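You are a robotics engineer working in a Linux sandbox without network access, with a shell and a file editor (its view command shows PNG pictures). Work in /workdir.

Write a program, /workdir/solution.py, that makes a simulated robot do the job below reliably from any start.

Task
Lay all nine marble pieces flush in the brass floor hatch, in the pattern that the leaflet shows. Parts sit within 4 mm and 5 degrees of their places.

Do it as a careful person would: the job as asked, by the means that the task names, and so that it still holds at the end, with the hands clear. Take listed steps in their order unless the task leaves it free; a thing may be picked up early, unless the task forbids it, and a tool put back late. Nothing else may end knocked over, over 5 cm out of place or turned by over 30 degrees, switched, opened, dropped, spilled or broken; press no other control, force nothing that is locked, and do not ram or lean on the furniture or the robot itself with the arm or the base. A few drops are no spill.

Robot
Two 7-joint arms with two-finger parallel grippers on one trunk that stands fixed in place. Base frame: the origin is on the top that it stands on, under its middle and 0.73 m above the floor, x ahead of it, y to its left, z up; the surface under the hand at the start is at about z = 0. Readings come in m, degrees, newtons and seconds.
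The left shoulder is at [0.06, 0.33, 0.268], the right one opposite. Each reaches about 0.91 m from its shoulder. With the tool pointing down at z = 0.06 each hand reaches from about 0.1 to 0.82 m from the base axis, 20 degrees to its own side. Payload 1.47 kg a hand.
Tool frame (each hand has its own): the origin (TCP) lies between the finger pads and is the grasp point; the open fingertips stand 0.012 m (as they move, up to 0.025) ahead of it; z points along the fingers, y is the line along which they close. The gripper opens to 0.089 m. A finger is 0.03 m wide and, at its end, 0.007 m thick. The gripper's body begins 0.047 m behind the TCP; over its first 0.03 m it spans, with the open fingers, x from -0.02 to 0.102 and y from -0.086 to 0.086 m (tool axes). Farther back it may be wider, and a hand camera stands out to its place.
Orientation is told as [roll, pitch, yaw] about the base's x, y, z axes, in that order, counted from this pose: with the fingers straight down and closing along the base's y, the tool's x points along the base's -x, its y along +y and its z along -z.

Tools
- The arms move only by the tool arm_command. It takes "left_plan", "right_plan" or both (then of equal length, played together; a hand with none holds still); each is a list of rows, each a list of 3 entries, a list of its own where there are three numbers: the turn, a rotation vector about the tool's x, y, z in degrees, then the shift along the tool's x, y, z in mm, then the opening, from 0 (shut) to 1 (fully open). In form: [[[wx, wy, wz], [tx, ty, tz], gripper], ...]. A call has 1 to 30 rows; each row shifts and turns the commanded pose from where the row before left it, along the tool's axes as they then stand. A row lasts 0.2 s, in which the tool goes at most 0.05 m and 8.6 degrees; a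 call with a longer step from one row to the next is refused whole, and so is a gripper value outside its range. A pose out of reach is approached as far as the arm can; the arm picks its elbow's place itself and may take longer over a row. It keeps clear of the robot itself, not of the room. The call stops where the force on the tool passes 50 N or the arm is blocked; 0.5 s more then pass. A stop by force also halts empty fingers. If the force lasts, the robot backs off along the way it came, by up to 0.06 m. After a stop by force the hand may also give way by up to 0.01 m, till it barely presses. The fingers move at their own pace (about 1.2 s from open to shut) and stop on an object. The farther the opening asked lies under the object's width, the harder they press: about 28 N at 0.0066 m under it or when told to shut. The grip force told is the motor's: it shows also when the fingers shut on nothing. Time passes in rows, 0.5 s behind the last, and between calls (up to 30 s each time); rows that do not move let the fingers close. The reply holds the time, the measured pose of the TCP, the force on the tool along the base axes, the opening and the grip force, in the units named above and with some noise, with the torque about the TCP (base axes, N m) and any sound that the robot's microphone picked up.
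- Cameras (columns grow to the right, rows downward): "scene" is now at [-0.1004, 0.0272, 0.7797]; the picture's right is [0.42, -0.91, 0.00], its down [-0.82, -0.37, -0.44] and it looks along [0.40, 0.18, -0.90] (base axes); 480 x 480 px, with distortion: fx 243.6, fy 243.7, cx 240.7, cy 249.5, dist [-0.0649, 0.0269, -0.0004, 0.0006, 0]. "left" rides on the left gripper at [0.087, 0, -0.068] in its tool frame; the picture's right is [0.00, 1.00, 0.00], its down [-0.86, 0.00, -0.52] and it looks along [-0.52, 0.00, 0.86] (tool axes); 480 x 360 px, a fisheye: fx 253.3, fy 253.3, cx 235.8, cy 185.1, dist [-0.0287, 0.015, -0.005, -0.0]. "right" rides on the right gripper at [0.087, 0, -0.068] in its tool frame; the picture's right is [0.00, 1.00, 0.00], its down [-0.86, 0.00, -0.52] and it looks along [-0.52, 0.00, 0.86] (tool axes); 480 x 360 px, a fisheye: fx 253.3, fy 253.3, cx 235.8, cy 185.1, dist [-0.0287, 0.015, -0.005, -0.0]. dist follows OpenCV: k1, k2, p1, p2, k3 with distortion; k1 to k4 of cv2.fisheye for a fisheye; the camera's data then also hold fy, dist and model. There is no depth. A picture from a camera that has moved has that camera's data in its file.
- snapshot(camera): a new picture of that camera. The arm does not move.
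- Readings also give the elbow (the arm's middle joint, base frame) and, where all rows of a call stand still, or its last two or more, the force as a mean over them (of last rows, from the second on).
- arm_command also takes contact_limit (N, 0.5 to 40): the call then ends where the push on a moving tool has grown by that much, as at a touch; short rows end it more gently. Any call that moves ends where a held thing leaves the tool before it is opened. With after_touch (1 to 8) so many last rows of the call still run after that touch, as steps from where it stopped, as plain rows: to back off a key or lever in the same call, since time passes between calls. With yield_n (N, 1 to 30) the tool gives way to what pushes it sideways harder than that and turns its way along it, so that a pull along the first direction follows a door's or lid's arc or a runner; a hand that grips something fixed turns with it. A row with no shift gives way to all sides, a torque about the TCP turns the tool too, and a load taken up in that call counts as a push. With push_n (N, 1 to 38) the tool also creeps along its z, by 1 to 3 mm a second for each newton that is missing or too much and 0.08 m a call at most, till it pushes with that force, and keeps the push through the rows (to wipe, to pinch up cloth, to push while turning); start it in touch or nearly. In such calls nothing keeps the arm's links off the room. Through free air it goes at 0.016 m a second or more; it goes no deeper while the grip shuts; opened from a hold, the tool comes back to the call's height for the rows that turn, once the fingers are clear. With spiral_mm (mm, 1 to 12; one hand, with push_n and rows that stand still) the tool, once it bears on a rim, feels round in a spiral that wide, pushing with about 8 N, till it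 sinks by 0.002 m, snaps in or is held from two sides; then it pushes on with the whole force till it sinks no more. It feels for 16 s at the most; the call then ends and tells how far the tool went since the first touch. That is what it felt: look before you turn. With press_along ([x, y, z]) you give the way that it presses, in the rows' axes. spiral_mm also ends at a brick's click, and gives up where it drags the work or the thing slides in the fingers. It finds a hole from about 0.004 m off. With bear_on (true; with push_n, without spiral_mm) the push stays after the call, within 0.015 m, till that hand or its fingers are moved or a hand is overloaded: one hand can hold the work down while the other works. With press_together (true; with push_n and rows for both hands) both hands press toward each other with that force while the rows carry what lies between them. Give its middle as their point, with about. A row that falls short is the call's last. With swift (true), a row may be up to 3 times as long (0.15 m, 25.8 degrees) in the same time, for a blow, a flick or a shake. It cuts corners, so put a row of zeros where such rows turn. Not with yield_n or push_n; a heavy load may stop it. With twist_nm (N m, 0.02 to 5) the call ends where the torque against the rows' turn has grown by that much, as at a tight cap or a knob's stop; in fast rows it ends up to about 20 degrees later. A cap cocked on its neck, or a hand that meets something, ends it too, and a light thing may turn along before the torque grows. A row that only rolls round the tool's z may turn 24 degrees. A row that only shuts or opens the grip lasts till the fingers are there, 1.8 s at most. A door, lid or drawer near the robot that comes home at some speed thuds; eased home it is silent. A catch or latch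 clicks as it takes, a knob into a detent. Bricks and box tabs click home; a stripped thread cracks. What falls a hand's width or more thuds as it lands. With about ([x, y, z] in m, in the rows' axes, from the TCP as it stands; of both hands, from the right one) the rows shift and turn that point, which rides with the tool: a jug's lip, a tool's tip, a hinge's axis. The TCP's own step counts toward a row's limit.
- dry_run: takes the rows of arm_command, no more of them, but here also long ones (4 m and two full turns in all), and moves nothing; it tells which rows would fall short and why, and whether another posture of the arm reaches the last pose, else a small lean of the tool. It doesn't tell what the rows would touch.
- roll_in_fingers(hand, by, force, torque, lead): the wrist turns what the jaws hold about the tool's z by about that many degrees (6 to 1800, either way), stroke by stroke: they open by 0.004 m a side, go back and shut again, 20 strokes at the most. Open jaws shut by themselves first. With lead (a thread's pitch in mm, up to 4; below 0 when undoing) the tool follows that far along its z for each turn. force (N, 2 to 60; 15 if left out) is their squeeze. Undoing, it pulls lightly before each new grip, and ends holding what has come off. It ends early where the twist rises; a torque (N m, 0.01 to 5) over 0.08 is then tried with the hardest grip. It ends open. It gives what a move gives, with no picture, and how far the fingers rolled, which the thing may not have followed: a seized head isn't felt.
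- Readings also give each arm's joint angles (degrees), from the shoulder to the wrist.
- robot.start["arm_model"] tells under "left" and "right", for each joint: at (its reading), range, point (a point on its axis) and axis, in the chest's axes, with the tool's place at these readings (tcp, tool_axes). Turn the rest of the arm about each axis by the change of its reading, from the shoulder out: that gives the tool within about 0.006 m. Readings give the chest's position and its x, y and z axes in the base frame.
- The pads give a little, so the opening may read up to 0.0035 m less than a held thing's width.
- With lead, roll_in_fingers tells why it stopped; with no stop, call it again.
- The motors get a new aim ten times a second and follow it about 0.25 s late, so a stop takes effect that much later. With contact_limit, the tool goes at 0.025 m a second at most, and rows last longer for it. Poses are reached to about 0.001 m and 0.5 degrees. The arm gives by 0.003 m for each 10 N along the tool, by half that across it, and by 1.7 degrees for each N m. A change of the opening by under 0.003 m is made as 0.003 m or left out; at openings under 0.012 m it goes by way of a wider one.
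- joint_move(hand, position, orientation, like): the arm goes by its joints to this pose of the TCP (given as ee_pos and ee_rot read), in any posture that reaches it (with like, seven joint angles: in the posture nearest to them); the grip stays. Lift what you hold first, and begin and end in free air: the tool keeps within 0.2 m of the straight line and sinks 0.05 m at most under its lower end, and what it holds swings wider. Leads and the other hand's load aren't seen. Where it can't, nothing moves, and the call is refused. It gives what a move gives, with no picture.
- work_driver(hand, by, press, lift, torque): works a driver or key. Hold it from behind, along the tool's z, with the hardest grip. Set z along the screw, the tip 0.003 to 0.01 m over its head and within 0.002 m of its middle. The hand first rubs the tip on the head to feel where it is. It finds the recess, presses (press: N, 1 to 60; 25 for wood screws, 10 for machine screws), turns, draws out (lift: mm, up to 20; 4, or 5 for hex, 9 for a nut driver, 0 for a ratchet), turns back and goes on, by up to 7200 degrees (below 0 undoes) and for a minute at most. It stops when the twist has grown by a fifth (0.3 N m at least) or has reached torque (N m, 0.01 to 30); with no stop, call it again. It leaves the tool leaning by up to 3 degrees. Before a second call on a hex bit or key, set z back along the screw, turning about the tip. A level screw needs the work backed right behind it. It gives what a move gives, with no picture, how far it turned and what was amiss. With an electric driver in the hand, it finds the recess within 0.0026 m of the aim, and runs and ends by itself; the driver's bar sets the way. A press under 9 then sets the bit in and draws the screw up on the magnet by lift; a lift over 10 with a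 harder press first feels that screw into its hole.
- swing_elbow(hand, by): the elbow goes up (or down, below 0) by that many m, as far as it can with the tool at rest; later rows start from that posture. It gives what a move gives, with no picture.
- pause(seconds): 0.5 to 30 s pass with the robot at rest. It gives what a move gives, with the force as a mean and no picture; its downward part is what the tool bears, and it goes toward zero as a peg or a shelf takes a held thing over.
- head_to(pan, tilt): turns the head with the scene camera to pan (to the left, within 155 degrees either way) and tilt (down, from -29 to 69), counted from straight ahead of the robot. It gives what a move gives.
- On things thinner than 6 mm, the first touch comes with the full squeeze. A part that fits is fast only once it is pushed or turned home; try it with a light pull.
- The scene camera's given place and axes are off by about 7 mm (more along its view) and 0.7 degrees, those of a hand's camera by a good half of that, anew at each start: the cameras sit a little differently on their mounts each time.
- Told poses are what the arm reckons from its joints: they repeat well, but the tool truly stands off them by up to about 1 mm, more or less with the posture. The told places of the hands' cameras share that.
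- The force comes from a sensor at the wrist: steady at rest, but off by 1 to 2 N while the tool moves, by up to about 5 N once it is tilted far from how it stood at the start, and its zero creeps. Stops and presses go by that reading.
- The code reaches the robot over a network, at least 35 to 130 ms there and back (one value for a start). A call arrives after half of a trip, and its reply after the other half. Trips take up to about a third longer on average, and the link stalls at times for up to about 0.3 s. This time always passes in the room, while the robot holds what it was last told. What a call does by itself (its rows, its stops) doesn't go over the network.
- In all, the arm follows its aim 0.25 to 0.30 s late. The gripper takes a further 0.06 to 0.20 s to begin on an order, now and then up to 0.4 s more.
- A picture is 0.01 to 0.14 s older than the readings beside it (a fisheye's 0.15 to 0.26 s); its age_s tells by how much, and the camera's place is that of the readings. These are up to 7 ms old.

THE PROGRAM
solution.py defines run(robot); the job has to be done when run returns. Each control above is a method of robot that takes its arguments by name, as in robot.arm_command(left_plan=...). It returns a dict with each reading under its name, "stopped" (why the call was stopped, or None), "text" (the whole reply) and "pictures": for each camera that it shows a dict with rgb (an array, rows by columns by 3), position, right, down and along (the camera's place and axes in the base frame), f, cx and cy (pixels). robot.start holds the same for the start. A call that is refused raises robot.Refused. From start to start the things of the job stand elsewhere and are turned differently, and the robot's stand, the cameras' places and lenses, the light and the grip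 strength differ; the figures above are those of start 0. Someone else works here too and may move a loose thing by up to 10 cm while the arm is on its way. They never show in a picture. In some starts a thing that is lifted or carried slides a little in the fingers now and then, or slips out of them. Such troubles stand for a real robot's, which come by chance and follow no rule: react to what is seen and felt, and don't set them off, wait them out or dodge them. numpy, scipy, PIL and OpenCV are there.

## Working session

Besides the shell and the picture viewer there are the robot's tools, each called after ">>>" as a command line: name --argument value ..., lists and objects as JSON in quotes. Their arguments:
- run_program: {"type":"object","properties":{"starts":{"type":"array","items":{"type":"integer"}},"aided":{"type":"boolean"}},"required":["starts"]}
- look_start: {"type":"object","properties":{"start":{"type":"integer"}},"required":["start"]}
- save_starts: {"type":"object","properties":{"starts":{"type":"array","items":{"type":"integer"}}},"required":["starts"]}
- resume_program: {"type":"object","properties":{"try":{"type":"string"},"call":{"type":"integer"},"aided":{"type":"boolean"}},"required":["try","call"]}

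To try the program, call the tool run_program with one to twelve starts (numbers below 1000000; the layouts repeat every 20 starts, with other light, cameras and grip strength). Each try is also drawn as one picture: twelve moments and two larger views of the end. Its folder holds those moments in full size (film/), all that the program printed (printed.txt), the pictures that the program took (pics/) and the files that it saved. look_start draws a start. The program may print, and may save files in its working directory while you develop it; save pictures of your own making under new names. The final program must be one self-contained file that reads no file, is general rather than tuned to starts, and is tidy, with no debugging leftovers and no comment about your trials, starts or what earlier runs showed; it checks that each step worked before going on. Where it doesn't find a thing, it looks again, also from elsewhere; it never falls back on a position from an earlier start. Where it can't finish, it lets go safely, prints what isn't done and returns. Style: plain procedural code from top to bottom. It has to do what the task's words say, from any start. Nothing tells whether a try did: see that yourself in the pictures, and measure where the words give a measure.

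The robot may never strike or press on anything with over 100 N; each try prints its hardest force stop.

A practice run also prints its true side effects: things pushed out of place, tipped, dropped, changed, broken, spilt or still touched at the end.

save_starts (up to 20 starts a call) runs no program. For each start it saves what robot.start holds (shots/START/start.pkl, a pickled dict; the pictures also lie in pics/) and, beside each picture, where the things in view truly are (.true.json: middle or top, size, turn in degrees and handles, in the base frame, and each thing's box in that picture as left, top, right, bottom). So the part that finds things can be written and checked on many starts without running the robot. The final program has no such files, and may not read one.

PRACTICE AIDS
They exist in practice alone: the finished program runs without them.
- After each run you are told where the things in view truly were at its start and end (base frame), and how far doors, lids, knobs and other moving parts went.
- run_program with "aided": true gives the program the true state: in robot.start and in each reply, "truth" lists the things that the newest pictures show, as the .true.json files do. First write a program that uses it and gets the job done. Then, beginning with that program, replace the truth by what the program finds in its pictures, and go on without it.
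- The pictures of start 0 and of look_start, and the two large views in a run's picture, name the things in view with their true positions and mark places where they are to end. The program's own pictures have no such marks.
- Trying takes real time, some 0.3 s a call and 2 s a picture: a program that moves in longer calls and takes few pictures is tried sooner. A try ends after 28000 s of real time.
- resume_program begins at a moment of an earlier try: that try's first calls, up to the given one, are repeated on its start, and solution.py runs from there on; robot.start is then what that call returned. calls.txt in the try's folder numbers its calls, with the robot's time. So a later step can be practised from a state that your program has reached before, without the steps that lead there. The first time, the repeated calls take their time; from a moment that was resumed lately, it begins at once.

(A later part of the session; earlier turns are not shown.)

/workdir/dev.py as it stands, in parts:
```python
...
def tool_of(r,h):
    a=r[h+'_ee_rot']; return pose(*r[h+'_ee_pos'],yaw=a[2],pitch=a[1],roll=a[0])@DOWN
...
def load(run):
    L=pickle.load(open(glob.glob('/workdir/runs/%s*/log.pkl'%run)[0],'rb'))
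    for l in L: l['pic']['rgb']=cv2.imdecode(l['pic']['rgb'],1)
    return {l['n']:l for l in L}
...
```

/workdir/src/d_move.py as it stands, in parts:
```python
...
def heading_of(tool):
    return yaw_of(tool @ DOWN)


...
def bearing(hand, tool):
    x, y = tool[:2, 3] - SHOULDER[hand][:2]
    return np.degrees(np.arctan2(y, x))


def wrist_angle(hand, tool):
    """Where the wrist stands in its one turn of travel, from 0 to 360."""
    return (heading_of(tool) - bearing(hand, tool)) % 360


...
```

```bash
cd /workdir && cat > t9.py <<'E'
import sys
exec(open('dev.py').read())
L=load(sys.argv[1])
for n,l in L.items():
    h=l['hand']
    if h=='scene': continue
    T=tool_of(l['r'],h)
    print(n,l['tag'][:10],h,np.round(T[:3,3],3),'hd %.0f'%heading_of(T),'bear %.0f'%bearing(h,T),'wr %.0f'%wrist_angle(h,T),np.round(l['r'][h+'_joint angles']).astype(int).tolist(),l['r'][h+'_elbow'])
E
python3 t9.py 015_start13 | awk 'NR%1==0' | cut -c1-170 | head -100
```

```text
10 calibrate right [0.335 0.051 0.201] hd -45 bear 54 wr 261 [9, 2, 46, 120, -2, 59, -79] [0.102, -0.2849, 0.559]
13 calibrate right [0.334 0.064 0.1  ] hd 0 bear 55 wr 305 [8, 18, 49, 124, -20, 46, -111] [0.1781, -0.273, 0.535]
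16 calibrate right [0.335 0.064 0.09 ] hd -90 bear 55 wr 215 [22, 16, 34, 125, -13, 42, -26] [0.1623, -0.257, 0.5379]
19 calibrate right [0.334 0.064 0.15 ] hd -135 bear 55 wr 170 [24, 8, 32, 122, -5, 51, 14] [0.1292, -0.269, 0.5509]
22 look_from right [ 0.33 -0.11  0.26] hd -90 bear 39 wr 231 [28, -34, 1, 146, 21, 59, -70] [-0.0449, -0.385, 0.5411]
25 look_from right [ 0.27  -0.242  0.26 ] hd -90 bear 23 wr 247 [18, -59, -11, 157, 10, 77, -80] [-0.1501, -0.4081, 0.4649]
28 look_from right [ 0.331 -0.372  0.26 ] hd -90 bear -9 wr 279 [15, -42, -31, 144, 0, 77, -98] [-0.092, -0.397, 0.515]
34 calibrate left [0.331 0.058 0.199] hd 45 bear -45 wr 90 [10, -17, 33, 137, 11, 58, -99] [0.0104, 0.31, 0.5611]
37 calibrate left [0.336 0.063 0.1  ] hd -0 bear -44 wr 44 [14, -4, 30, 145, 3, 39, -138] [0.076, 0.2991, 0.5641]
40 calibrate left [0.336 0.062 0.091] hd 90 bear -44 wr 134 [11, -3, 33, 145, 3, 37, -48] [0.0822, 0.2961, 0.5627]
43 calibrate left [0.336 0.062 0.15 ] hd 135 bear -44 wr 179 [3, -13, 40, 141, 11, 49, -9] [0.0309, 0.2979, 0.563]
46 look_from left [0.33  0.228 0.259] hd 90 bear -21 wr 110 [13, -42, -6, 150, 17, 70, -88] [-0.092, 0.3709, 0.521]
49 look_from left [0.268 0.358 0.261] hd 90 bear 8 wr 83 [1, -54, -21, 152, 3, 84, -101] [-0.1478, 0.353, 0.4799]
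52 look_from left [0.331 0.489 0.261] hd 90 bear 30 wr 59 [6, -29, -40, 132, -1, 81, -118] [-0.0439, 0.375, 0.5429]
55 pick left [0.295 0.292 0.148] hd 115 bear -9 wr 124 [6, -45, 4, 167, 3, 58, -58] [-0.109, 0.344, 0.5132]
57 pick left [0.295 0.291 0.111] hd 55 bear -9 wr 64 [17, -40, -10, 171, -8, 49, -110] [-0.0773, 0.3819, 0.5271]
59 pick left [0.296 0.292 0.081] hd 85 bear -9 wr 94 [12, -33, -4, 173, -3, 40, -84] [-0.053, 0.357, 0.542]
66 align left [0.27  0.059 0.073] hd -92 bear -52 wr 320 [-14, -18, 69, 153, 28, 37, 119] [0.0021, 0.2649, 0.5529]
68 align left [0.27  0.061 0.058] hd -92 bear -52 wr 320 [-17, -15, 73, 155, 27, 32, 121] [0.016, 0.2639, 0.5549]
86 pick left [0.35  0.288 0.149] hd -65 bear -8 wr 303 [-24, -34, 33, 157, 22, 55, 106] [-0.0451, 0.2519, 0.535]
88 pick left [0.351 0.285 0.11 ] hd -125 bear -9 wr 244 [-13, -26, 23, 161, 14, 44, 53] [-0.0159, 0.2908, 0.553]
90 pick left [0.35  0.286 0.081] hd -95 bear -9 wr 273 [-18, -21, 30, 163, 18, 37, 80] [0.0088, 0.285, 0.558]
97 align left [0.39  0.054 0.074] hd 87 bear -40 wr 127 [6, 9, 33, 137, -8, 36, -47] [0.144, 0.2919, 0.551]
99 align left [0.391 0.056 0.058] hd 87 bear -40 wr 127 [3, 12, 36, 137, -12, 34, -45] [0.161, 0.2941, 0.5459]
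117 pick left [0.429 0.333 0.149] hd -74 bear 0 wr 286 [-36, -16, 36, 145, 12, 49, 96] [0.045, 0.2809, 0.5611]
119 pick left [0.428 0.331 0.109] hd -134 bear 0 wr 226 [-29, -9, 29, 148, 7, 41, 41] [0.0711, 0.3069, 0.565]
121 pick left [0.427 0.332 0.08 ] hd -104 bear 0 wr 256 [-31, -5, 31, 149, 4, 35, 73] [0.0921, 0.3181, 0.5641]
128 align left [0.333 0.122 0.074] hd 178 bear -37 wr 215 [-6, -10, 44, 154, 13, 34, 26] [0.05, 0.2921, 0.563]
130 align left [0.334 0.122 0.059] hd 178 bear -37 wr 215 [-7, -6, 46, 154, 8, 30, 29] [0.0701, 0.2931, 0.563]
148 pick left [0.222 0.273 0.148] hd 84 bear -19 wr 104 [18, -69, 2, 176, 1, 73, -78] [-0.182, 0.4072, 0.424]
150 pick left [0.221 0.266 0.108] hd 23 bear -22 wr 45 [32, -63, -8, 181, -12, 64, -122] [-0.137, 0.4629, 0.447]
152 pick left [0.222 0.272 0.08 ] hd 54 bear -20 wr 74 [56, -80, -56, 181, -56, 79, -69] [-0.0631, 0.588, 0.3511]
159 align left [ 0.343 -0.005  0.074] hd -2 bear -50 wr 48 [152, -86, -83, 128, -83, 93, -82] [0.3432, 0.4199, 0.2919]
161 align left [ 0.344 -0.004  0.059] hd -2 bear -50 wr 48 [152, -87, -85, 128, -84, 92, -81] [0.343, 0.4189, 0.2879]
179 pick left [ 0.228 -0.118  0.147] hd 64 bear -69 wr 134 [176, -58, -87, 117, -60, 79, -5] [0.311, 0.2969, 0.425]
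181 pick left [ 0.23  -0.118  0.128] hd 34 bear -69 wr 103 [175, -57, -90, 119, -61, 75, -36] [0.3101, 0.298, 0.4259]
183 pick left [ 0.231 -0.118  0.123] hd 34 bear -69 wr 103 [176, -59, -90, 119, -62, 75, -35] [0.3139, 0.2982, 0.4199]
192 pick left [ 0.227 -0.117  0.148] hd 154 bear -70 wr 223 [176, -37, -96, 120, -42, 64, 74] [0.245, 0.292, 0.4979]
194 pick left [ 0.23  -0.118  0.124] hd 116 bear -69 wr 185 [175, -52, -93, 120, -57, 70, 44] [0.295, 0.2959, 0.447]
196 pick left [ 0.23  -0.117  0.119] hd 117 bear -69 wr 186 [175, -55, -92, 120, -60, 72, 47] [0.3053, 0.297, 0.4341]
205 pick left [ 0.228 -0.117  0.149] hd -116 bear -69 wr 313 [176, -36, -97, 120, -41, 63, 163] [0.2409, 0.2919, 0.501]
207 pick left [ 0.228 -0.118  0.127] hd -150 bear -69 wr 279 [175, -52, -92, 120, -56, 70, 138] [0.2942, 0.2972, 0.4491]
209 pick left [ 0.228 -0.117  0.122] hd -149 bear -69 wr 280 [175, -54, -92, 120, -59, 71, 140] [0.302, 0.2981, 0.4379]
214 pick left [ 0.402 -0.098  0.147] hd 5 bear -51 wr 56 [172, -78, -81, 100, -77, 97, -82] [0.3499, 0.319, 0.3359]
216 pick left [ 0.401 -0.1    0.108] hd -52 bear -52 wr 360 [172, -84, -82, 102, -82, 96, -137] [0.3551, 0.321, 0.3069]
218 pick left [ 0.401 -0.1    0.078] hd -26 bear -52 wr 26 [171, -85, -86, 103, -84, 93, -111] [0.356, 0.3219, 0.298]
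225 align left [0.308 0.083 0.072] hd 88 bear -45 wr 133 [132, -84, -82, 146, -80, 89, 6] [0.2949, 0.5089, 0.3079]
227 align left [0.309 0.082 0.056] hd 88 bear -45 wr 133 [132, -84, -84, 146, -82, 88, 7] [0.294, 0.5101, 0.3041]
229 align left [0.308 0.081 0.059] hd 88 bear -45 wr 133 [131, -85, -84, 147, -83, 86, 6] [0.289, 0.5169, 0.3]
255 pick right [ 0.226 -0.118  0.148] hd -26 bear 52 wr 281 [25, -39, 27, 161, 20, 57, -118] [-0.084, -0.3721, 0.5251]
257 pick right [ 0.229 -0.116  0.108] hd -86 bear 52 wr 222 [13, -37, 43, 164, 33, 50, -67] [-0.0911, -0.3269, 0.5251]
259 pick right [ 0.228 -0.117  0.078] hd -56 bear 52 wr 252 [18, -28, 40, 166, 29, 40, -93] [-0.0481, -0.33, 0.5448]
266 align right [0.353 0.034 0.07 ] hd -93 bear 51 wr 216 [4, 20, 48, 128, -24, 41, -19] [0.1921, -0.2811, 0.5311]
268 align right [0.353 0.035 0.058] hd -91 bear 51 wr 217 [4, 22, 46, 129, -25, 37, -19] [0.198, -0.281, 0.5271]
291 pick right [ 0.367 -0.265  0.146] hd 150 bear 12 wr 138 [-24, -30, 36, 154, 22, 53, 25] [-0.026, -0.258, 0.5442]
293 pick right [ 0.367 -0.265  0.11 ] hd 92 bear 12 wr 80 [-37, -29, 51, 156, 30, 47, 77] [-0.004, -0.23, 0.5409]
295 pick right [ 0.366 -0.265  0.076] hd 120 bear 12 wr 108 [-33, -20, 49, 159, 26, 37, 53] [0.026, -0.2599, 0.5551]
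302 align right [0.305 0.033 0.071] hd -92 bear 56 wr 212 [-3, 18, 59, 134, -24, 40, -14] [0.1779, -0.2911, 0.538]
304 align right [0.306 0.033 0.055] hd -92 bear 56 wr 212 [0, 21, 55, 134, -28, 38, -12] [0.191, -0.2871, 0.5319]
338 pick left [ 0.228 -0.297  0.138] hd -140 bear -75 wr 295 [58, 43, 26, 74, -19, 67, 125] [0.1651, 0.1199, 0.4511]
340 pick left [ 0.224 -0.298  0.094] hd -171 bear -75 wr 265 [55, 47, 30, 76, -24, 63, 97] [0.1782, 0.1129, 0.4349]
342 pick left [ 0.224 -0.296  0.067] hd -140 bear -75 wr 295 [45, 55, 46, 77, -41, 65, 136] [0.2179, 0.1188, 0.4049]
390 look_from right [ 0.331 -0.113  0.261] hd -90 bear 39 wr 231 [3, -36, 21, 145, 34, 66, -82] [-0.075, -0.3189, 0.5332]
393 look_from right [ 0.269 -0.241  0.259] hd -90 bear 23 wr 247 [-2, -57, 3, 156, 23, 82, -94] [-0.157, -0.3211, 0.4711]
396 look_from right [ 0.33  -0.372  0.261] hd -90 bear -9 wr 279 [-8, -36, -13, 144, 12, 78, -111] [-0.0732, -0.3221, 0.534]
399 pick right [ 0.205 -0.422  0.139] hd 161 bear -32 wr 193 [-47, -46, 11, 167, 10, 74, -25] [-0.051, -0.196, 0.5101]
401 pick right [ 0.196 -0.415  0.096] hd 98 bear -32 wr 130 [-60, -47, 27, 173, 23, 68, 26] [-0.0112, -0.1611, 0.5031]
403 pick right [ 0.19  -0.407  0.068] hd 128 bear -31 wr 159 [-52, -42, 21, 177, 20, 60, 1] [-0.0231, -0.193, 0.519]
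418 pick right [ 0.27  -0.303  0.14 ] hd -22 bear 7 wr 331 [13, -53, -7, 172, -6, 61, -146] [-0.135, -0.382, 0.4872]
420 pick right [ 0.272 -0.303  0.097] hd -81 bear 7 wr 272 [2, -46, 7, 177, 6, 49, -97] [-0.1129, -0.331, 0.5111]
422 pick right [ 0.271 -0.304  0.068] hd -51 bear 7 wr 302 [8, -38, -1, 179, 0, 39, -122] [-0.0798, -0.3492, 0.5299]
429 align right [0.357 0.083 0.07 ] hd -2 bear 54 wr 304 [34, 22, 21, 119, -12, 42, -116] [0.1759, -0.2281, 0.5229]
431 align right [0.358 0.082 0.055] hd -2 bear 54 wr 304 [35, 23, 20, 119, -12, 40, -115] [0.1821, -0.2242, 0.518]
444 pick right [ 0.313 -0.163  0.149] hd 23 bear 33 wr 350 [25, -27, 8, 156, 5, 51, -174] [-0.024, -0.361, 0.5521]
446 pick right [ 0.315 -0.162  0.107] hd -38 bear 33 wr 289 [15, -22, 20, 160, 11, 42, -117] [-0.0051, -0.33, 0.5591]
449 look_from right [ 0.316 -0.161  0.17 ] hd -135 bear 33 wr 192 [-4, -35, 36, 153, 23, 59, -31] [-0.0701, -0.2888, 0.5331]
452 look_from right [ 0.315 -0.162  0.17 ] hd -45 bear 33 wr 281 [14, -31, 19, 154, 12, 56, -111] [-0.0489, -0.338, 0.5452]
455 pick right [ 0.344 -0.156  0.143] hd 21 bear 32 wr 350 [23, -8, 6, 139, 5, 64, -175] [0.0681, -0.3201, 0.565]
457 pick right [ 0.313 -0.163  0.112] hd -38 bear 33 wr 289 [16, -23, 19, 160, 11, 43, -117] [-0.012, -0.3332, 0.557]
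459 pick right [ 0.314 -0.162  0.078] hd -7 bear 33 wr 319 [21, -16, 14, 161, 7, 34, -144] [0.0251, -0.33, 0.564]
466 align right [0.332 0.058 0.074] hd -137 bear 55 wr 168 [30, 16, 25, 127, -11, 39, 19] [0.1569, -0.2481, 0.5371]
468 align right [0.332 0.058 0.061] hd -137 bear 55 wr 168 [31, 16, 24, 130, -13, 34, 22] [0.1586, -0.2461, 0.536]
476 align right [0.331 0.058 0.061] hd -137 bear 55 wr 168 [31, 16, 24, 129, -13, 34, 22] [0.1589, -0.246, 0.5361]
484 align right [0.332 0.059 0.062] hd -137 bear 55 wr 168 [31, 16, 24, 129, -13, 34, 22] [0.159, -0.2459, 0.536]
492 align right [0.331 0.057 0.061] hd -137 bear 55 wr 168 [31, 16, 24, 130, -13, 34, 22] [0.1579, -0.246, 0.5361]
506 look_from right [0.333 0.059 0.13 ] hd -135 bear 55 wr 170 [28, 9, 27, 124, -5, 48, 14] [0.13, -0.265, 0.5501]
509 look_from right [0.332 0.057 0.13 ] hd -90 bear 55 wr 215 [25, 9, 31, 124, -6, 48, -30] [0.1309, -0.2679, 0.5499]
512 look_from right [0.332 0.058 0.13 ] hd -45 bear 55 wr 260 [21, 10, 35, 124, -8, 48, -74] [0.1361, -0.2692, 0.5489]
```

```bash
cd /workdir && ./p 015 13 | grep -vE "^ +w |creep|follow_hatch|dry" | sed -n '/^#176 best/,/^#249 best/p;/^#319 best/,/^#414 best/p' | cut -c1-330; grep -m3 "joint 1 at its end" runs/015_start13/printed.txt; sed -n '180,200p' runs/015_start13/calls.txt | cut -c1-200
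```

```text
#176 best_plan ((0, 1), (4, 5)) -> (0, left, [0.0 0.0 21.9|y90.0], 5) 
   #179 TRUTH [('strip', (0.329, -0.005, 0.014), -2.0, 0)]
#179 sight_piece ((view179), 0) -> True ([227.2 -118.0 17.4|y-56.2], 0.9721)
#181 sight_piece ((view179, view181), 0) -> True ([227.4 -116.8 16.0|y-56.4], 0.892)
#183 sight_piece ((view179, view181, view183), 0) -> True ([227.4 -117.2 16.5|y-56.4], 0.9063)
#185 pick (left, 0, [0.0 0.0 21.9|y90.0]) -> None 
#185 advance () -> None ====================
#185 best_plan ((0, 1), (4, 5)) -> (0, left, [0.0 0.0 21.9|y180.0], 5) 
#192 sight_piece ((view192), 0) -> True ([227.2 -117.2 16.8|y-56.7], 0.9501)
#194 sight_piece ((view192, view194), 0) -> True ([227.1 -117.1 16.9|y-56.6], 0.924)
#196 sight_piece ((view192, view194, view196), 0) -> True ([227.1 -117.0 16.4|y-56.6], 0.9112)
#198 pick (left, 0, [0.0 0.0 21.9|y180.0]) -> None 
#198 advance () -> None ====================
#198 best_plan ((0, 1), (4, 5)) -> (0, left, [0.0 0.0 21.9|y-90.0], 5) 
#205 sight_piece ((view205), 0) -> True ([226.4 -117.3 16.8|y-56.3], 0.96)
#207 sight_piece ((view205, view207), 0) -> True ([226.4 -117.5 16.4|y-56.2], 0.9509)
#209 sight_piece ((view205, view207, view209), 0) -> True ([226.4 -117.5 16.0|y-56.4], 0.9117)
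#211 pick (left, 0, [0.0 0.0 21.9|y-90.0]) -> None 
#211 advance () -> None ====================
#211 best_plan ((0, 1), (4, 5)) -> (1, left, [0.0 0.0 21.9|y0.0], 5) 
#214 sight_piece ((view214), 1) -> True ([400.8 -99.7 16.0|y-25.4], 0.8983)
#216 sight_piece ((view214, view216), 1) -> True ([400.5 -99.7 16.6|y-25.8], 0.8942)
#218 sight_piece ((view214, view216, view218), 1) -> True ([400.7 -99.7 16.3|y-25.8], 0.8574)
#222 pick (left, 1, [0.0 0.0 21.9|y0.0]) -> [0.2 0.0 22.7|y0.0 r0.0 p-0.2] 
   #225 TRUTH [('white', (0.308, 0.083, 0.05), 88.0, 0)]
#225 sight_held (view225, white, [0.2 0.0 22.7|y0.0 r0.0 p-0.2]) -> [-0.2 0.6 22.6|y0.1 r-0.1 p-0.7] 
   #227 TRUTH [('white', (0.308, 0.081, 0.034), 88.0, 0)]
#227 sight_held (view227, white, [-0.2 0.6 22.6|y0.1 r-0.1 p-0.7]) -> [-2.3 0.4 24.5|y0.3 r-0.5 p-2.3] 
   #229 TRUTH [('white', (0.308, 0.08, 0.037), 87.0, 2)]
#229 sight_held (view229, white, [-2.3 0.4 24.5|y0.3 r-0.5 p-2.3]) -> [-2.2 0.4 24.2|y0.2 r-0.3 p-2.7] 
#232 seat (left, white, [308.1 81.4 47.2|y88.0 r-0.3 p2.7]) -> True 
#239 press_home (left, 5) -> True 
   #243 arm_command left [0.3028, 0.0461, 0.0395] w 0.0 F [-0.2, -0.9, 0.3] TOUCH
#249 snug (left, 5) -> True 
#249 lay (left, white, [0.2 0.0 22.7|y0.0 r0.0 p-0.2], 5) -> None (1, 0, 2, 3, 5)
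#249 advance () -> None ====================
#249 best_plan ((0), (4)) -> (0, right, [0.0 0.0 21.9|y0.0], 4) 
#319 best_plan ((0), (6)) -> (0, left, [0.0 12.0 21.9|y-90.0], 6) 
#330 advance () -> None ====================
#330 best_plan ((0), (6)) -> (0, left, [0.0 12.0 21.9|y-90.0], 6) 
   #338 TRUTH [('black', (0.304, 0.034, 0.014), 178.0, 0)]
#338 sight_piece ((view338), 0) -> True ([214.7 -305.2 1.9|y-50.7], 0.866)
#340 sight_piece ((view338, view340), 0) -> True ([215.2 -304.1 5.5|y-50.6], 0.7526)
   #342 TRUTH [('black', (0.186, -0.384, 0.008), -51.0, 0)]
#342 note_pieces ((view342), arr) -> None ((diamond, [313.1 -162.7 14.8|y-6.9]))
#342 sight_piece ((view338, view340, view342), 0) -> False ([239.3 -226.6 14.2|y172.3], 0.4705)
#342 pick (left, 0, [0.0 12.0 21.9|y-90.0]) -> None 
#342 advance () -> None ====================
#354 note_pieces ((), arr) -> None ((diamond, [313.1 -162.7 14.8|y-6.9]))
#366 note_pieces ((), arr) -> None ((diamond, [313.1 -162.7 14.8|y-6.9]))
#384 note_pieces (()) -> None ((diamond, [313.1 -162.7 14.8|y-6.9]))
   #390 TRUTH [('black', (0.181, -0.397, 0.008), -52.0, 0)]
#396 note_pieces ((view390, view393, view396)) -> None ((diamond, [313.1 -162.7 14.8|y-6.9]), (black, [183.6 -396.1 9.8|y-50.1]))
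#396 search (black) -> None 
#396 best_plan ((1), (6)) -> (1, right, [5.9 -0.0 22.0|y180.0 r0.0 p-15.0], None) 
#399 sight_piece ((view399), 1) -> True ([180.2 -395.9 6.4|y-51.7], 0.8055)
#401 sight_piece ((view399, view401), 1) -> True ([180.6 -395.6 7.0|y-51.6], 0.7485)
#403 sight_piece ((view399, view401, view403), 1) -> True ([180.2 -395.4 6.7|y-51.5], 0.7542)
#407 pick (right, 1, [5.9 -0.0 22.0|y180.0 r0.0 p-15.0]) -> [-0.3 0.0 23.9|y180.0 r0.0 p-14.8] 
   #411 arm_command right [0.2735, -0.3072, 0.0313] w 0.0491 F [1.4, 0.9, 0.7] TOUCH
#414 set_aside (right, black, [-0.3 0.0 23.9|y180.0 r0.0 p-14.8]) -> None ((black, [269.5 -302.1 8.3|y-51.2 r0.2 p0.1]))
#414 advance () -> None ====================
#414 best_plan ((1), (6)) -> (1, right, [0.0 0.0 21.9|y0.0], 6) 
   #186 dry left hand would fall short: row 5, 6 (row 5: joint 1 at its end (1 is at the shoulder); short by 0.037 m and 11.0 degrees; another posture of the arm reaches the last pose)
   #187 dry left hand would fall short: row 7, 8 (row 7: joint 1 at its end (1 is at the shoulder); short by 0.037 m and 11.0 degrees; another posture of the arm reaches the last pose)
   #188 dry left hand would fall short: row 6, 7 (row 6: joint 1 at its end (1 is at the shoulder); short by 0.037 m and 11.0 degrees; another posture of the arm reaches the last pose)
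180 246.6 s arm_command
181 246.6 s snapshot
182 247.6 s arm_command
183 247.7 s snapshot
184 248.7 s arm_command
185 249.7 s arm_command
186 249.9 s dry_run
187 250.0 s dry_run
188 250.1 s dry_run
189 250.2 s dry_run
190 250.3 s dry_run
191 255.7 s arm_command
192 255.8 s snapshot
193 257.7 s arm_command
194 257.8 s snapshot
195 258.7 s arm_command
196 258.8 s snapshot
197 259.8 s arm_command
198 260.9 s arm_command
199 261.2 s dry_run
200 261.3 s dry_run
```

```bash
cd /workdir && W=220 ./p 015 19 | sed -n '/^#299 best/,/^#495 best/p' | grep -vE "follow_hatch|creep" | cut -c1-200 | head -170
```

```text
#299 best_plan ((0), (6)) -> (0, left, [0.0 0.0 21.9|y90.0], 6) 
   #302 TRUTH [('black', (0.275, 0.139, 0.014), -180.0, 0)]
#302 sight_piece ((view302), 0) -> True ([339.5 -140.6 14.3|y-73.0], 0.8982)
#304 sight_piece ((view302, view304), 0) -> True ([339.2 -141.4 14.9|y-72.5], 0.8225)
#306 sight_piece ((view302, view304, view306), 0) -> True ([339.3 -141.2 14.8|y-72.6], 0.8096)
#310 pick (left, 0, [0.0 0.0 21.9|y90.0]) -> [-0.2 0.0 21.8|y90.0 r-0.1 p0.0] 
   #313 TRUTH [('black', (0.324, 0.189, 0.049), 0.0, 0)]
#313 sight_held (view313, black, [-0.2 0.0 21.8|y90.0 r-0.1 p0.0]) -> [-0.2 0.3 21.5|y90.2 r-0.9 p0.0] 
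   #315 TRUTH [('black', (0.325, 0.189, 0.033), 0.0, 1)]
#315 sight_held (view315, black, [-0.2 0.3 21.5|y90.2 r-0.9 p0.0]) -> [1.3 0.7 19.2|y90.3 r-2.8 p0.6] 
   #317 TRUTH [('black', (0.325, 0.19, 0.032), 0.0, 3)]
#317 sight_held (view317, black, [1.3 0.7 19.2|y90.3 r-2.8 p0.6]) -> [1.2 0.7 18.8|y90.2 r-3.2 p0.5] 
   #320 arm_command left [0.285, 0.317, 0.0433] w 0.0492 F [0.0, -0.7, 0.2] TOUCH
#323 set_aside (left, black, [1.2 0.7 18.8|y90.2 r-3.2 p0.5]) -> None ((black, [284.6 314.8 24.5|y-0.1 r0.2 p-0.3]))
#323 snug (left, 1) -> True 
#323 snug (left, 0) -> True 
#323 snug (left, 2) -> True 
#323 snug (left, 3) -> True 
#328 snug (left, 5) -> True 
#333 snug (left, 4) -> True 
   #337 arm_command left [0.3, 0.1649, 0.039] w 0.0 F [0.0, -0.5, -0.6] TOUCH
#338 snug (left, 7) -> True 
#338 lay (left, black, [-0.2 0.0 21.8|y90.0 r-0.1 p0.0], 6) -> None (1, 0, 2, 3, 5, 4, 7)
#338 advance () -> None ====================
#338 best_plan ((1), (6)) -> (1, left, [0.0 0.0 21.9|y180.0], 6) 
   #341 TRUTH [('black', (0.285, 0.316, 0.016), 0.0, 0), ('black', (0.274, 0.139, 0.014), 180.0, 0)]
#341 sight_piece ((view341), 1) -> True ([287.4 317.4 20.5|y-0.9 r0.7 p6.3], 0.9069)
#343 sight_piece ((view341, view343), 1) -> True ([283.7 316.1 14.4|y-0.5], 0.8227)
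#345 sight_piece ((view341, view343, view345), 1) -> True ([283.6 316.0 14.3|y-0.4], 0.8002)
#349 pick (left, 1, [0.0 0.0 21.9|y180.0]) -> [-0.1 0.0 22.0|y180.0 r0.0 p-0.2] 
   #351 arm_command left [0.3248, 0.1886, 0.0719] w 0.0368 F [0.3, -0.4, -0.3] the held thing left the tool; the commanded pose is now the measured one []
#355 press_home (left, 6) -> False 
#355 lay (left, black, [-0.1 0.0 22.0|y180.0 r0.0 p-0.2], 6) -> None (1, 0, 2, 3, 5, 4, 7)
#355 advance () -> None ====================
   #358 TRUTH [('black', (0.311, 0.231, 0.03), 0.0, 0)]
#361 note_pieces ((view358, view361), arr) -> None ((diamond, [292.9 18.4 13.8|y4.4]), (black, [310.6 232.3 28.1|y-0.6]))
#361 search (black) -> None 
#361 best_plan ((1), (6)) -> (1, left, [0.0 0.0 21.9|y180.0], 6) 
#364 sight_piece ((view364), 1) -> True ([309.0 230.6 26.5|y-0.4], 0.9306)
#366 sight_piece ((view364, view366), 1) -> True ([310.3 231.3 28.9|y-0.2], 0.8469)
#368 sight_piece ((view364, view366, view368), 1) -> True ([310.2 231.2 28.7|y-0.2], 0.8389)
#372 pick (left, 1, [0.0 0.0 21.9|y180.0]) -> [-1.1 -0.0 22.3|y180.0 r0.0 p0.5] 
   #375 TRUTH [('black', (0.326, 0.19, 0.052), 0.0, 0), ('black', (0.274, 0.139, 0.014), -180.0, 0)]
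#375 sight_held (view375, black, [-1.1 -0.0 22.3|y180.0 r0.0 p0.5]) -> [-4.4 0.0 25.2|y-179.9 r0.4 p2.8] 
   #377 TRUTH [('black', (0.328, 0.19, 0.038), 0.0, 2)]
#377 sight_held (view377, black, [-4.4 0.0 25.2|y-179.9 r0.4 p2.8]) -> [-4.7 0.1 24.8|y-179.9 r0.4 p2.7] 
      w [28.1 24.4 36.7|y-179.9 r-0.4 p2.8] [0.0, -0.5, -1.1, 0.09, 0.01, -0.02]
   #379 arm_command left [0.3282, 0.1896, 0.0504] w 0.0492 F [-0.7, -0.1, 0.0] TOUCH
      w [29.4 25.0 28.4|y179.9 r-0.5 p3.0] [-1.9, -0.5, 4.6, -0.06, -0.11, -0.07]
      w [29.5 24.9 28.3|y180.0 r-0.3 p3.0] [-2.5, 1.3, 9.2, -0.16, -0.19, -0.05]
#381 seat (left, black, [327.7 189.8 47.2|y179.8 r-0.4 p2.7]) -> False 
   #384 TRUTH [('black', (0.329, 0.19, 0.038), 0.0, 2)]
#384 sight_held (view384, black, [-4.7 0.1 24.8|y-179.9 r0.4 p2.7]) -> [-4.2 -0.0 25.2|y-179.9 r0.4 p2.8] 
      w [28.9 24.4 36.0|y179.9 r-0.3 p2.9] [-0.3, -0.3, -1.0, 0.05, -0.04, -0.03]
   #386 arm_command left [0.327, 0.1899, 0.0506] w 0.0492 F [-0.5, -0.4, 0.1] TOUCH
      w [28.2 24.2 28.4|y-179.7 r-0.5 p2.7] [-1.0, 0.0, 4.1, -0.08, -0.11, -0.04]
      w [29.0 24.1 28.1|y-179.7 r-0.1 p3.2] [-3.1, 1.3, 9.6, -0.11, -0.17, -0.06]
      w [29.3 24.0 27.7|y179.8 r-0.2 p3.3] [-3.9, 1.6, 15.0, -0.1, -0.28, -0.04]
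#389 seat (left, black, [327.4 189.8 47.2|y179.8 r-0.4 p2.8]) -> False 
   #392 TRUTH [('strip', (0.363, 0.164, 0.014), 90.0, 0), ('black', (0.33, 0.19, 0.038), 0.0, 2)]
#392 sight_held (view392, black, [-4.2 -0.0 25.2|y-179.9 r0.4 p2.8]) -> [-4.4 0.1 24.9|y-179.8 r0.5 p2.7] 
      w [29.9 24.8 36.6|y-179.8 r-0.3 p2.6] [0.2, -0.3, -1.2, 0.07, 0.03, -0.02]
   #394 arm_command left [0.3282, 0.1904, 0.05] w 0.0492 F [0.0, -0.5, -0.3] TOUCH
      w [29.3 24.7 27.9|y-179.8 r-0.8 p3.2] [-1.8, 1.0, 4.9, -0.05, -0.11, -0.03]
      w [29.7 24.8 27.7|y-180.0 r-0.3 p2.9] [-2.6, 1.2, 9.4, -0.15, -0.2, -0.05]
#396 seat (left, black, [329.1 189.8 47.2|y179.9 r-0.5 p2.7]) -> False 
   #399 TRUTH [('black', (0.327, 0.19, 0.038), 0.0, 2)]
#399 sight_held (view399, black, [-4.4 0.1 24.9|y-179.8 r0.5 p2.7]) -> [-4.3 0.0 25.2|y-179.7 r0.5 p2.5] 
      w [26.7 24.5 35.8|y-179.4 r-0.1 p2.5] [-0.4, -0.4, -1.6, 0.06, -0.05, -0.02]
   #401 arm_command left [0.3265, 0.1904, 0.0502] w 0.0492 F [-1.1, -0.1, 0.2] TOUCH
      w [27.0 24.8 27.8|y-179.8 r-0.4 p2.7] [-0.6, 1.0, 4.5, 0.03, -0.16, 0.01]
      w [27.1 24.7 27.7|y-179.7 r-0.2 p3.0] [-4.5, 0.0, 10.5, -0.01, -0.2, -0.06]
      w [27.5 24.5 27.6|y-179.7 r-0.4 p2.7] [-3.6, 0.9, 13.9, -0.19, -0.28, -0.06]
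#404 seat (left, black, [326.2 190.1 47.2|y-180.0 r-0.5 p2.5]) -> False 
   #407 TRUTH [('black', (0.33, 0.192, 0.039), 0.0, 3), ('white', (0.325, 0.139, 0.014), -90.0, 0)]
#407 sight_held (view407, black, [-4.3 0.0 25.2|y-179.7 r0.5 p2.5]) -> [-4.5 0.2 25.1|y-179.8 r0.5 p2.1] 
      w [28.1 26.5 36.5|y180.0 r-0.6 p2.4] [-0.2, -0.6, -1.2, 0.11, -0.01, -0.02]
   #409 arm_command left [0.328, 0.1911, 0.0501] w 0.0492 F [-0.3, -0.6, -0.5] TOUCH
      w [29.1 26.1 27.9|y-179.6 r-0.4 p2.3] [-1.9, -1.6, 3.9, 0.12, -0.12, -0.04]
      w [29.3 25.9 27.8|y-179.7 r-0.4 p2.5] [-2.3, 0.9, 9.2, -0.02, -0.21, -0.03]
      w [29.6 25.5 27.3|y-179.7 r-0.4 p2.2] [-3.8, 1.5, 15.5, -0.06, -0.32, 0.0]
#412 seat (left, black, [327.7 191.4 47.1|y179.9 r-0.5 p2.1]) -> False 
   #415 TRUTH [('black', (0.329, 0.188, 0.04), 0.0, 3)]
#415 sight_held (view415, black, [-4.5 0.2 25.1|y-179.8 r0.5 p2.1]) -> [-4.9 0.2 24.9|y-179.6 r0.6 p1.5] 
   #417 TRUTH [('black', (0.329, 0.189, 0.038), 0.0, 3)]
#417 sight_held (view417, black, [-4.9 0.2 24.9|y-179.6 r0.6 p1.5]) -> [-4.8 0.4 25.0|y-179.6 r0.7 p1.3] 
      w [28.8 24.1 36.0|y-179.6 r-0.8 p1.5] [-0.4, -0.5, -1.0, 0.09, -0.05, -0.03]
   #419 arm_command left [0.3294, 0.1882, 0.0498] w 0.0492 F [-0.4, -0.4, -0.4] TOUCH
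      w [30.3 23.0 27.6|y-179.7 r-0.4 p1.2] [-1.9, 0.7, 4.8, 0.01, -0.04, -0.06]
      w [30.2 23.1 27.4|y-179.5 r-0.5 p1.8] [-2.5, 1.7, 9.3, -0.08, -0.16, -0.07]
      w [30.5 23.0 27.4|y-179.7 r-0.6 p1.8] [-4.4, 1.0, 14.4, -0.21, -0.24, -0.12]
#422 seat (left, black, [328.6 188.6 47.0|y-179.9 r-0.6 p1.3]) -> False 
   #427 arm_command left [0.2741, 0.3151, 0.0375] w 0.0492 F [-0.2, -0.6, 0.0] TOUCH
#430 set_aside (left, black, [-4.8 0.4 25.0|y-179.6 r0.7 p1.3]) -> None ((black, [269.8 315.0 12.4|y-0.4 r-0.1 p0.3]))
#430 snug (left, 1) -> True 
#430 snug (left, 0) -> True 
#430 snug (left, 2) -> True 
#430 snug (left, 3) -> True 
#435 snug (left, 5) -> True 
#440 snug (left, 4) -> True 
#445 snug (left, 7) -> True 
#445 lay (left, black, [-1.1 -0.0 22.3|y180.0 r0.0 p0.5], 6) -> None (1, 0, 2, 3, 5, 4, 7)
#445 advance () -> None ====================
#445 best_plan ((1), (6)) -> (1, left, [0.0 0.0 21.9|y-90.0], 6) 
   #448 TRUTH [('white', (0.274, 0.19, 0.014), 90.0, 0), ('black', (0.275, 0.315, 0.016), 0.0, 0)]
#448 sight_piece ((view448), 1) -> True ([274.1 313.9 13.1|y-0.6], 0.9071)
#450 sight_piece ((view448, view450), 1) -> True ([273.4 314.5 14.5|y-0.2], 0.8609)
#452 sight_piece ((view448, view450, view452), 1) -> True ([273.6 314.5 14.5|y-0.5], 0.8473)
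#456 pick (left, 1, [0.0 0.0 21.9|y-90.0]) -> [-0.1 -0.0 22.2|y-90.0 r-0.1 p0.0] 
   #459 TRUTH [('black', (0.325, 0.19, 0.049), 0.0, 0)]
#459 sight_held (view459, black, [-0.1 -0.0 22.2|y-90.0 r-0.1 p0.0]) -> [-2.6 -0.4 25.5|y-89.9 r1.5 p-0.3] 
   #461 TRUTH [('black', (0.326, 0.194, 0.037), 0.0, 1)]
#461 sight_held (view461, black, [-2.6 -0.4 25.5|y-89.9 r1.5 p-0.3]) -> [-2.5 -0.7 25.4|y-89.8 r1.6 p-0.3] 
      w [25.5 26.7 36.8|y-90.0 r-0.8 p1.7] [-0.3, -0.8, -1.4, 0.14, -0.03, -0.03]
   #463 arm_command left [0.3259, 0.1913, 0.0519] w 0.0496 F [-0.5, -0.1, 0.0] TOUCH
      w [26.6 26.5 29.7|y-89.6 r0.0 p1.6] [-2.4, -2.0, 4.8, 0.18, -0.05, -0.1]
      w [26.7 26.3 29.4|y-89.9 r0.0 p1.9] [-2.2, -0.5, 9.2, 0.39, -0.16, 0.0]
#465 seat (left, black, [325.1 191.5 46.9|y-90.1 r-0.3 p1.6]) -> False 
   #468 TRUTH [('black', (0.326, 0.193, 0.037), 0.0, 2)]
#468 sight_held (view468, black, [-2.5 -0.7 25.4|y-89.8 r1.6 p-0.3]) -> [-2.3 -0.9 25.6|y-89.8 r1.5 p-0.3] 
      w [26.4 26.2 36.1|y-89.9 r-0.5 p1.6] [-0.3, -0.6, -1.5, 0.09, -0.04, -0.04]
   #470 arm_command left [0.3258, 0.1913, 0.0516] w 0.0492 F [-0.4, -0.7, 0.5] TOUCH
      w [26.9 26.5 29.6|y-89.8 r-0.1 p1.6] [-2.1, -0.7, 4.8, 0.29, -0.14, 0.02]
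      w [26.7 26.3 29.4|y-89.5 r0.0 p1.7] [-2.7, -1.0, 9.2, 0.36, -0.18, -0.12]
#472 seat (left, black, [325.3 191.4 46.9|y-90.1 r-0.3 p1.5]) -> False 
   #475 TRUTH [('black', (0.327, 0.193, 0.037), 0.0, 2)]
#475 sight_held (view475, black, [-2.3 -0.9 25.6|y-89.8 r1.5 p-0.3]) -> [-2.3 -0.9 25.6|y-89.8 r1.5 p-0.3] 
      w [27.8 26.0 36.4|y-89.5 r-0.1 p1.6] [-0.4, -0.3, -1.1, 0.05, -0.07, -0.03]
   #477 arm_command left [0.327, 0.1912, 0.0529] w 0.0492 F [-0.6, -0.9, -1.0] TOUCH
      w [27.4 26.5 30.6|y-89.8 r-0.5 p1.3] [-2.0, 0.0, 2.5, 0.04, -0.05, -0.05]
      w [27.1 26.4 30.0|y-89.8 r-0.4 p1.1] [-5.2, 1.6, 8.7, -0.03, -0.09, -0.09]
      w [26.8 26.1 29.5|y-90.3 r0.0 p1.6] [-6.3, 1.7, 15.9, 0.1, 0.01, -0.14]
#480 seat (left, black, [327.0 191.3 46.9|y-90.1 r-0.3 p1.5]) -> False 
   #483 TRUTH [('black', (0.324, 0.193, 0.037), 0.0, 2)]
#483 sight_held (view483, black, [-2.3 -0.9 25.6|y-89.8 r1.5 p-0.3]) -> [-2.4 -0.8 25.6|y-89.6 r1.5 p-0.4] 
      w [24.1 27.0 35.7|y-89.6 r-0.5 p1.2] [-0.3, -0.7, -1.7, 0.13, -0.05, -0.03]
   #485 arm_command left [0.3244, 0.1905, 0.0517] w 0.0492 F [-0.1, -1.0, -1.2] TOUCH
      w [24.7 25.8 28.9|y-89.7 r-0.1 p1.8] [-1.0, -3.2, 1.9, 0.14, -0.07, -0.05]
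      w [23.9 25.0 25.3|y-89.7 r-0.6 p1.5] [-0.4, -3.5, -0.5, 0.05, -0.04, -0.06]
      w [23.7 24.9 24.8|y-89.7 r-0.6 p1.6] [0.0, -1.5, -1.6, 0.09, 0.04, -0.04]
#488 seat (left, black, [324.1 191.3 46.9|y-89.9 r-0.4 p1.5]) -> True 
   #494 arm_command left [0.3237, 0.1875, 0.0463] w 0.0 F [-0.7, -0.2, 0.6] TOUCH
#495 press_home (left, 6) -> True 
#495 snug (left, 6) -> True 
#495 lay (left, black, [-0.1 -0.0 22.2|y-90.0 r-0.1 p0.0], 6) -> None (1, 0, 2, 3, 5, 4, 7, 6)
#495 advance () -> None ====================
#495 best_plan ((0), (8)) -> (0, left, [0.0 0.0 23.9|y0.0], 8) 
```

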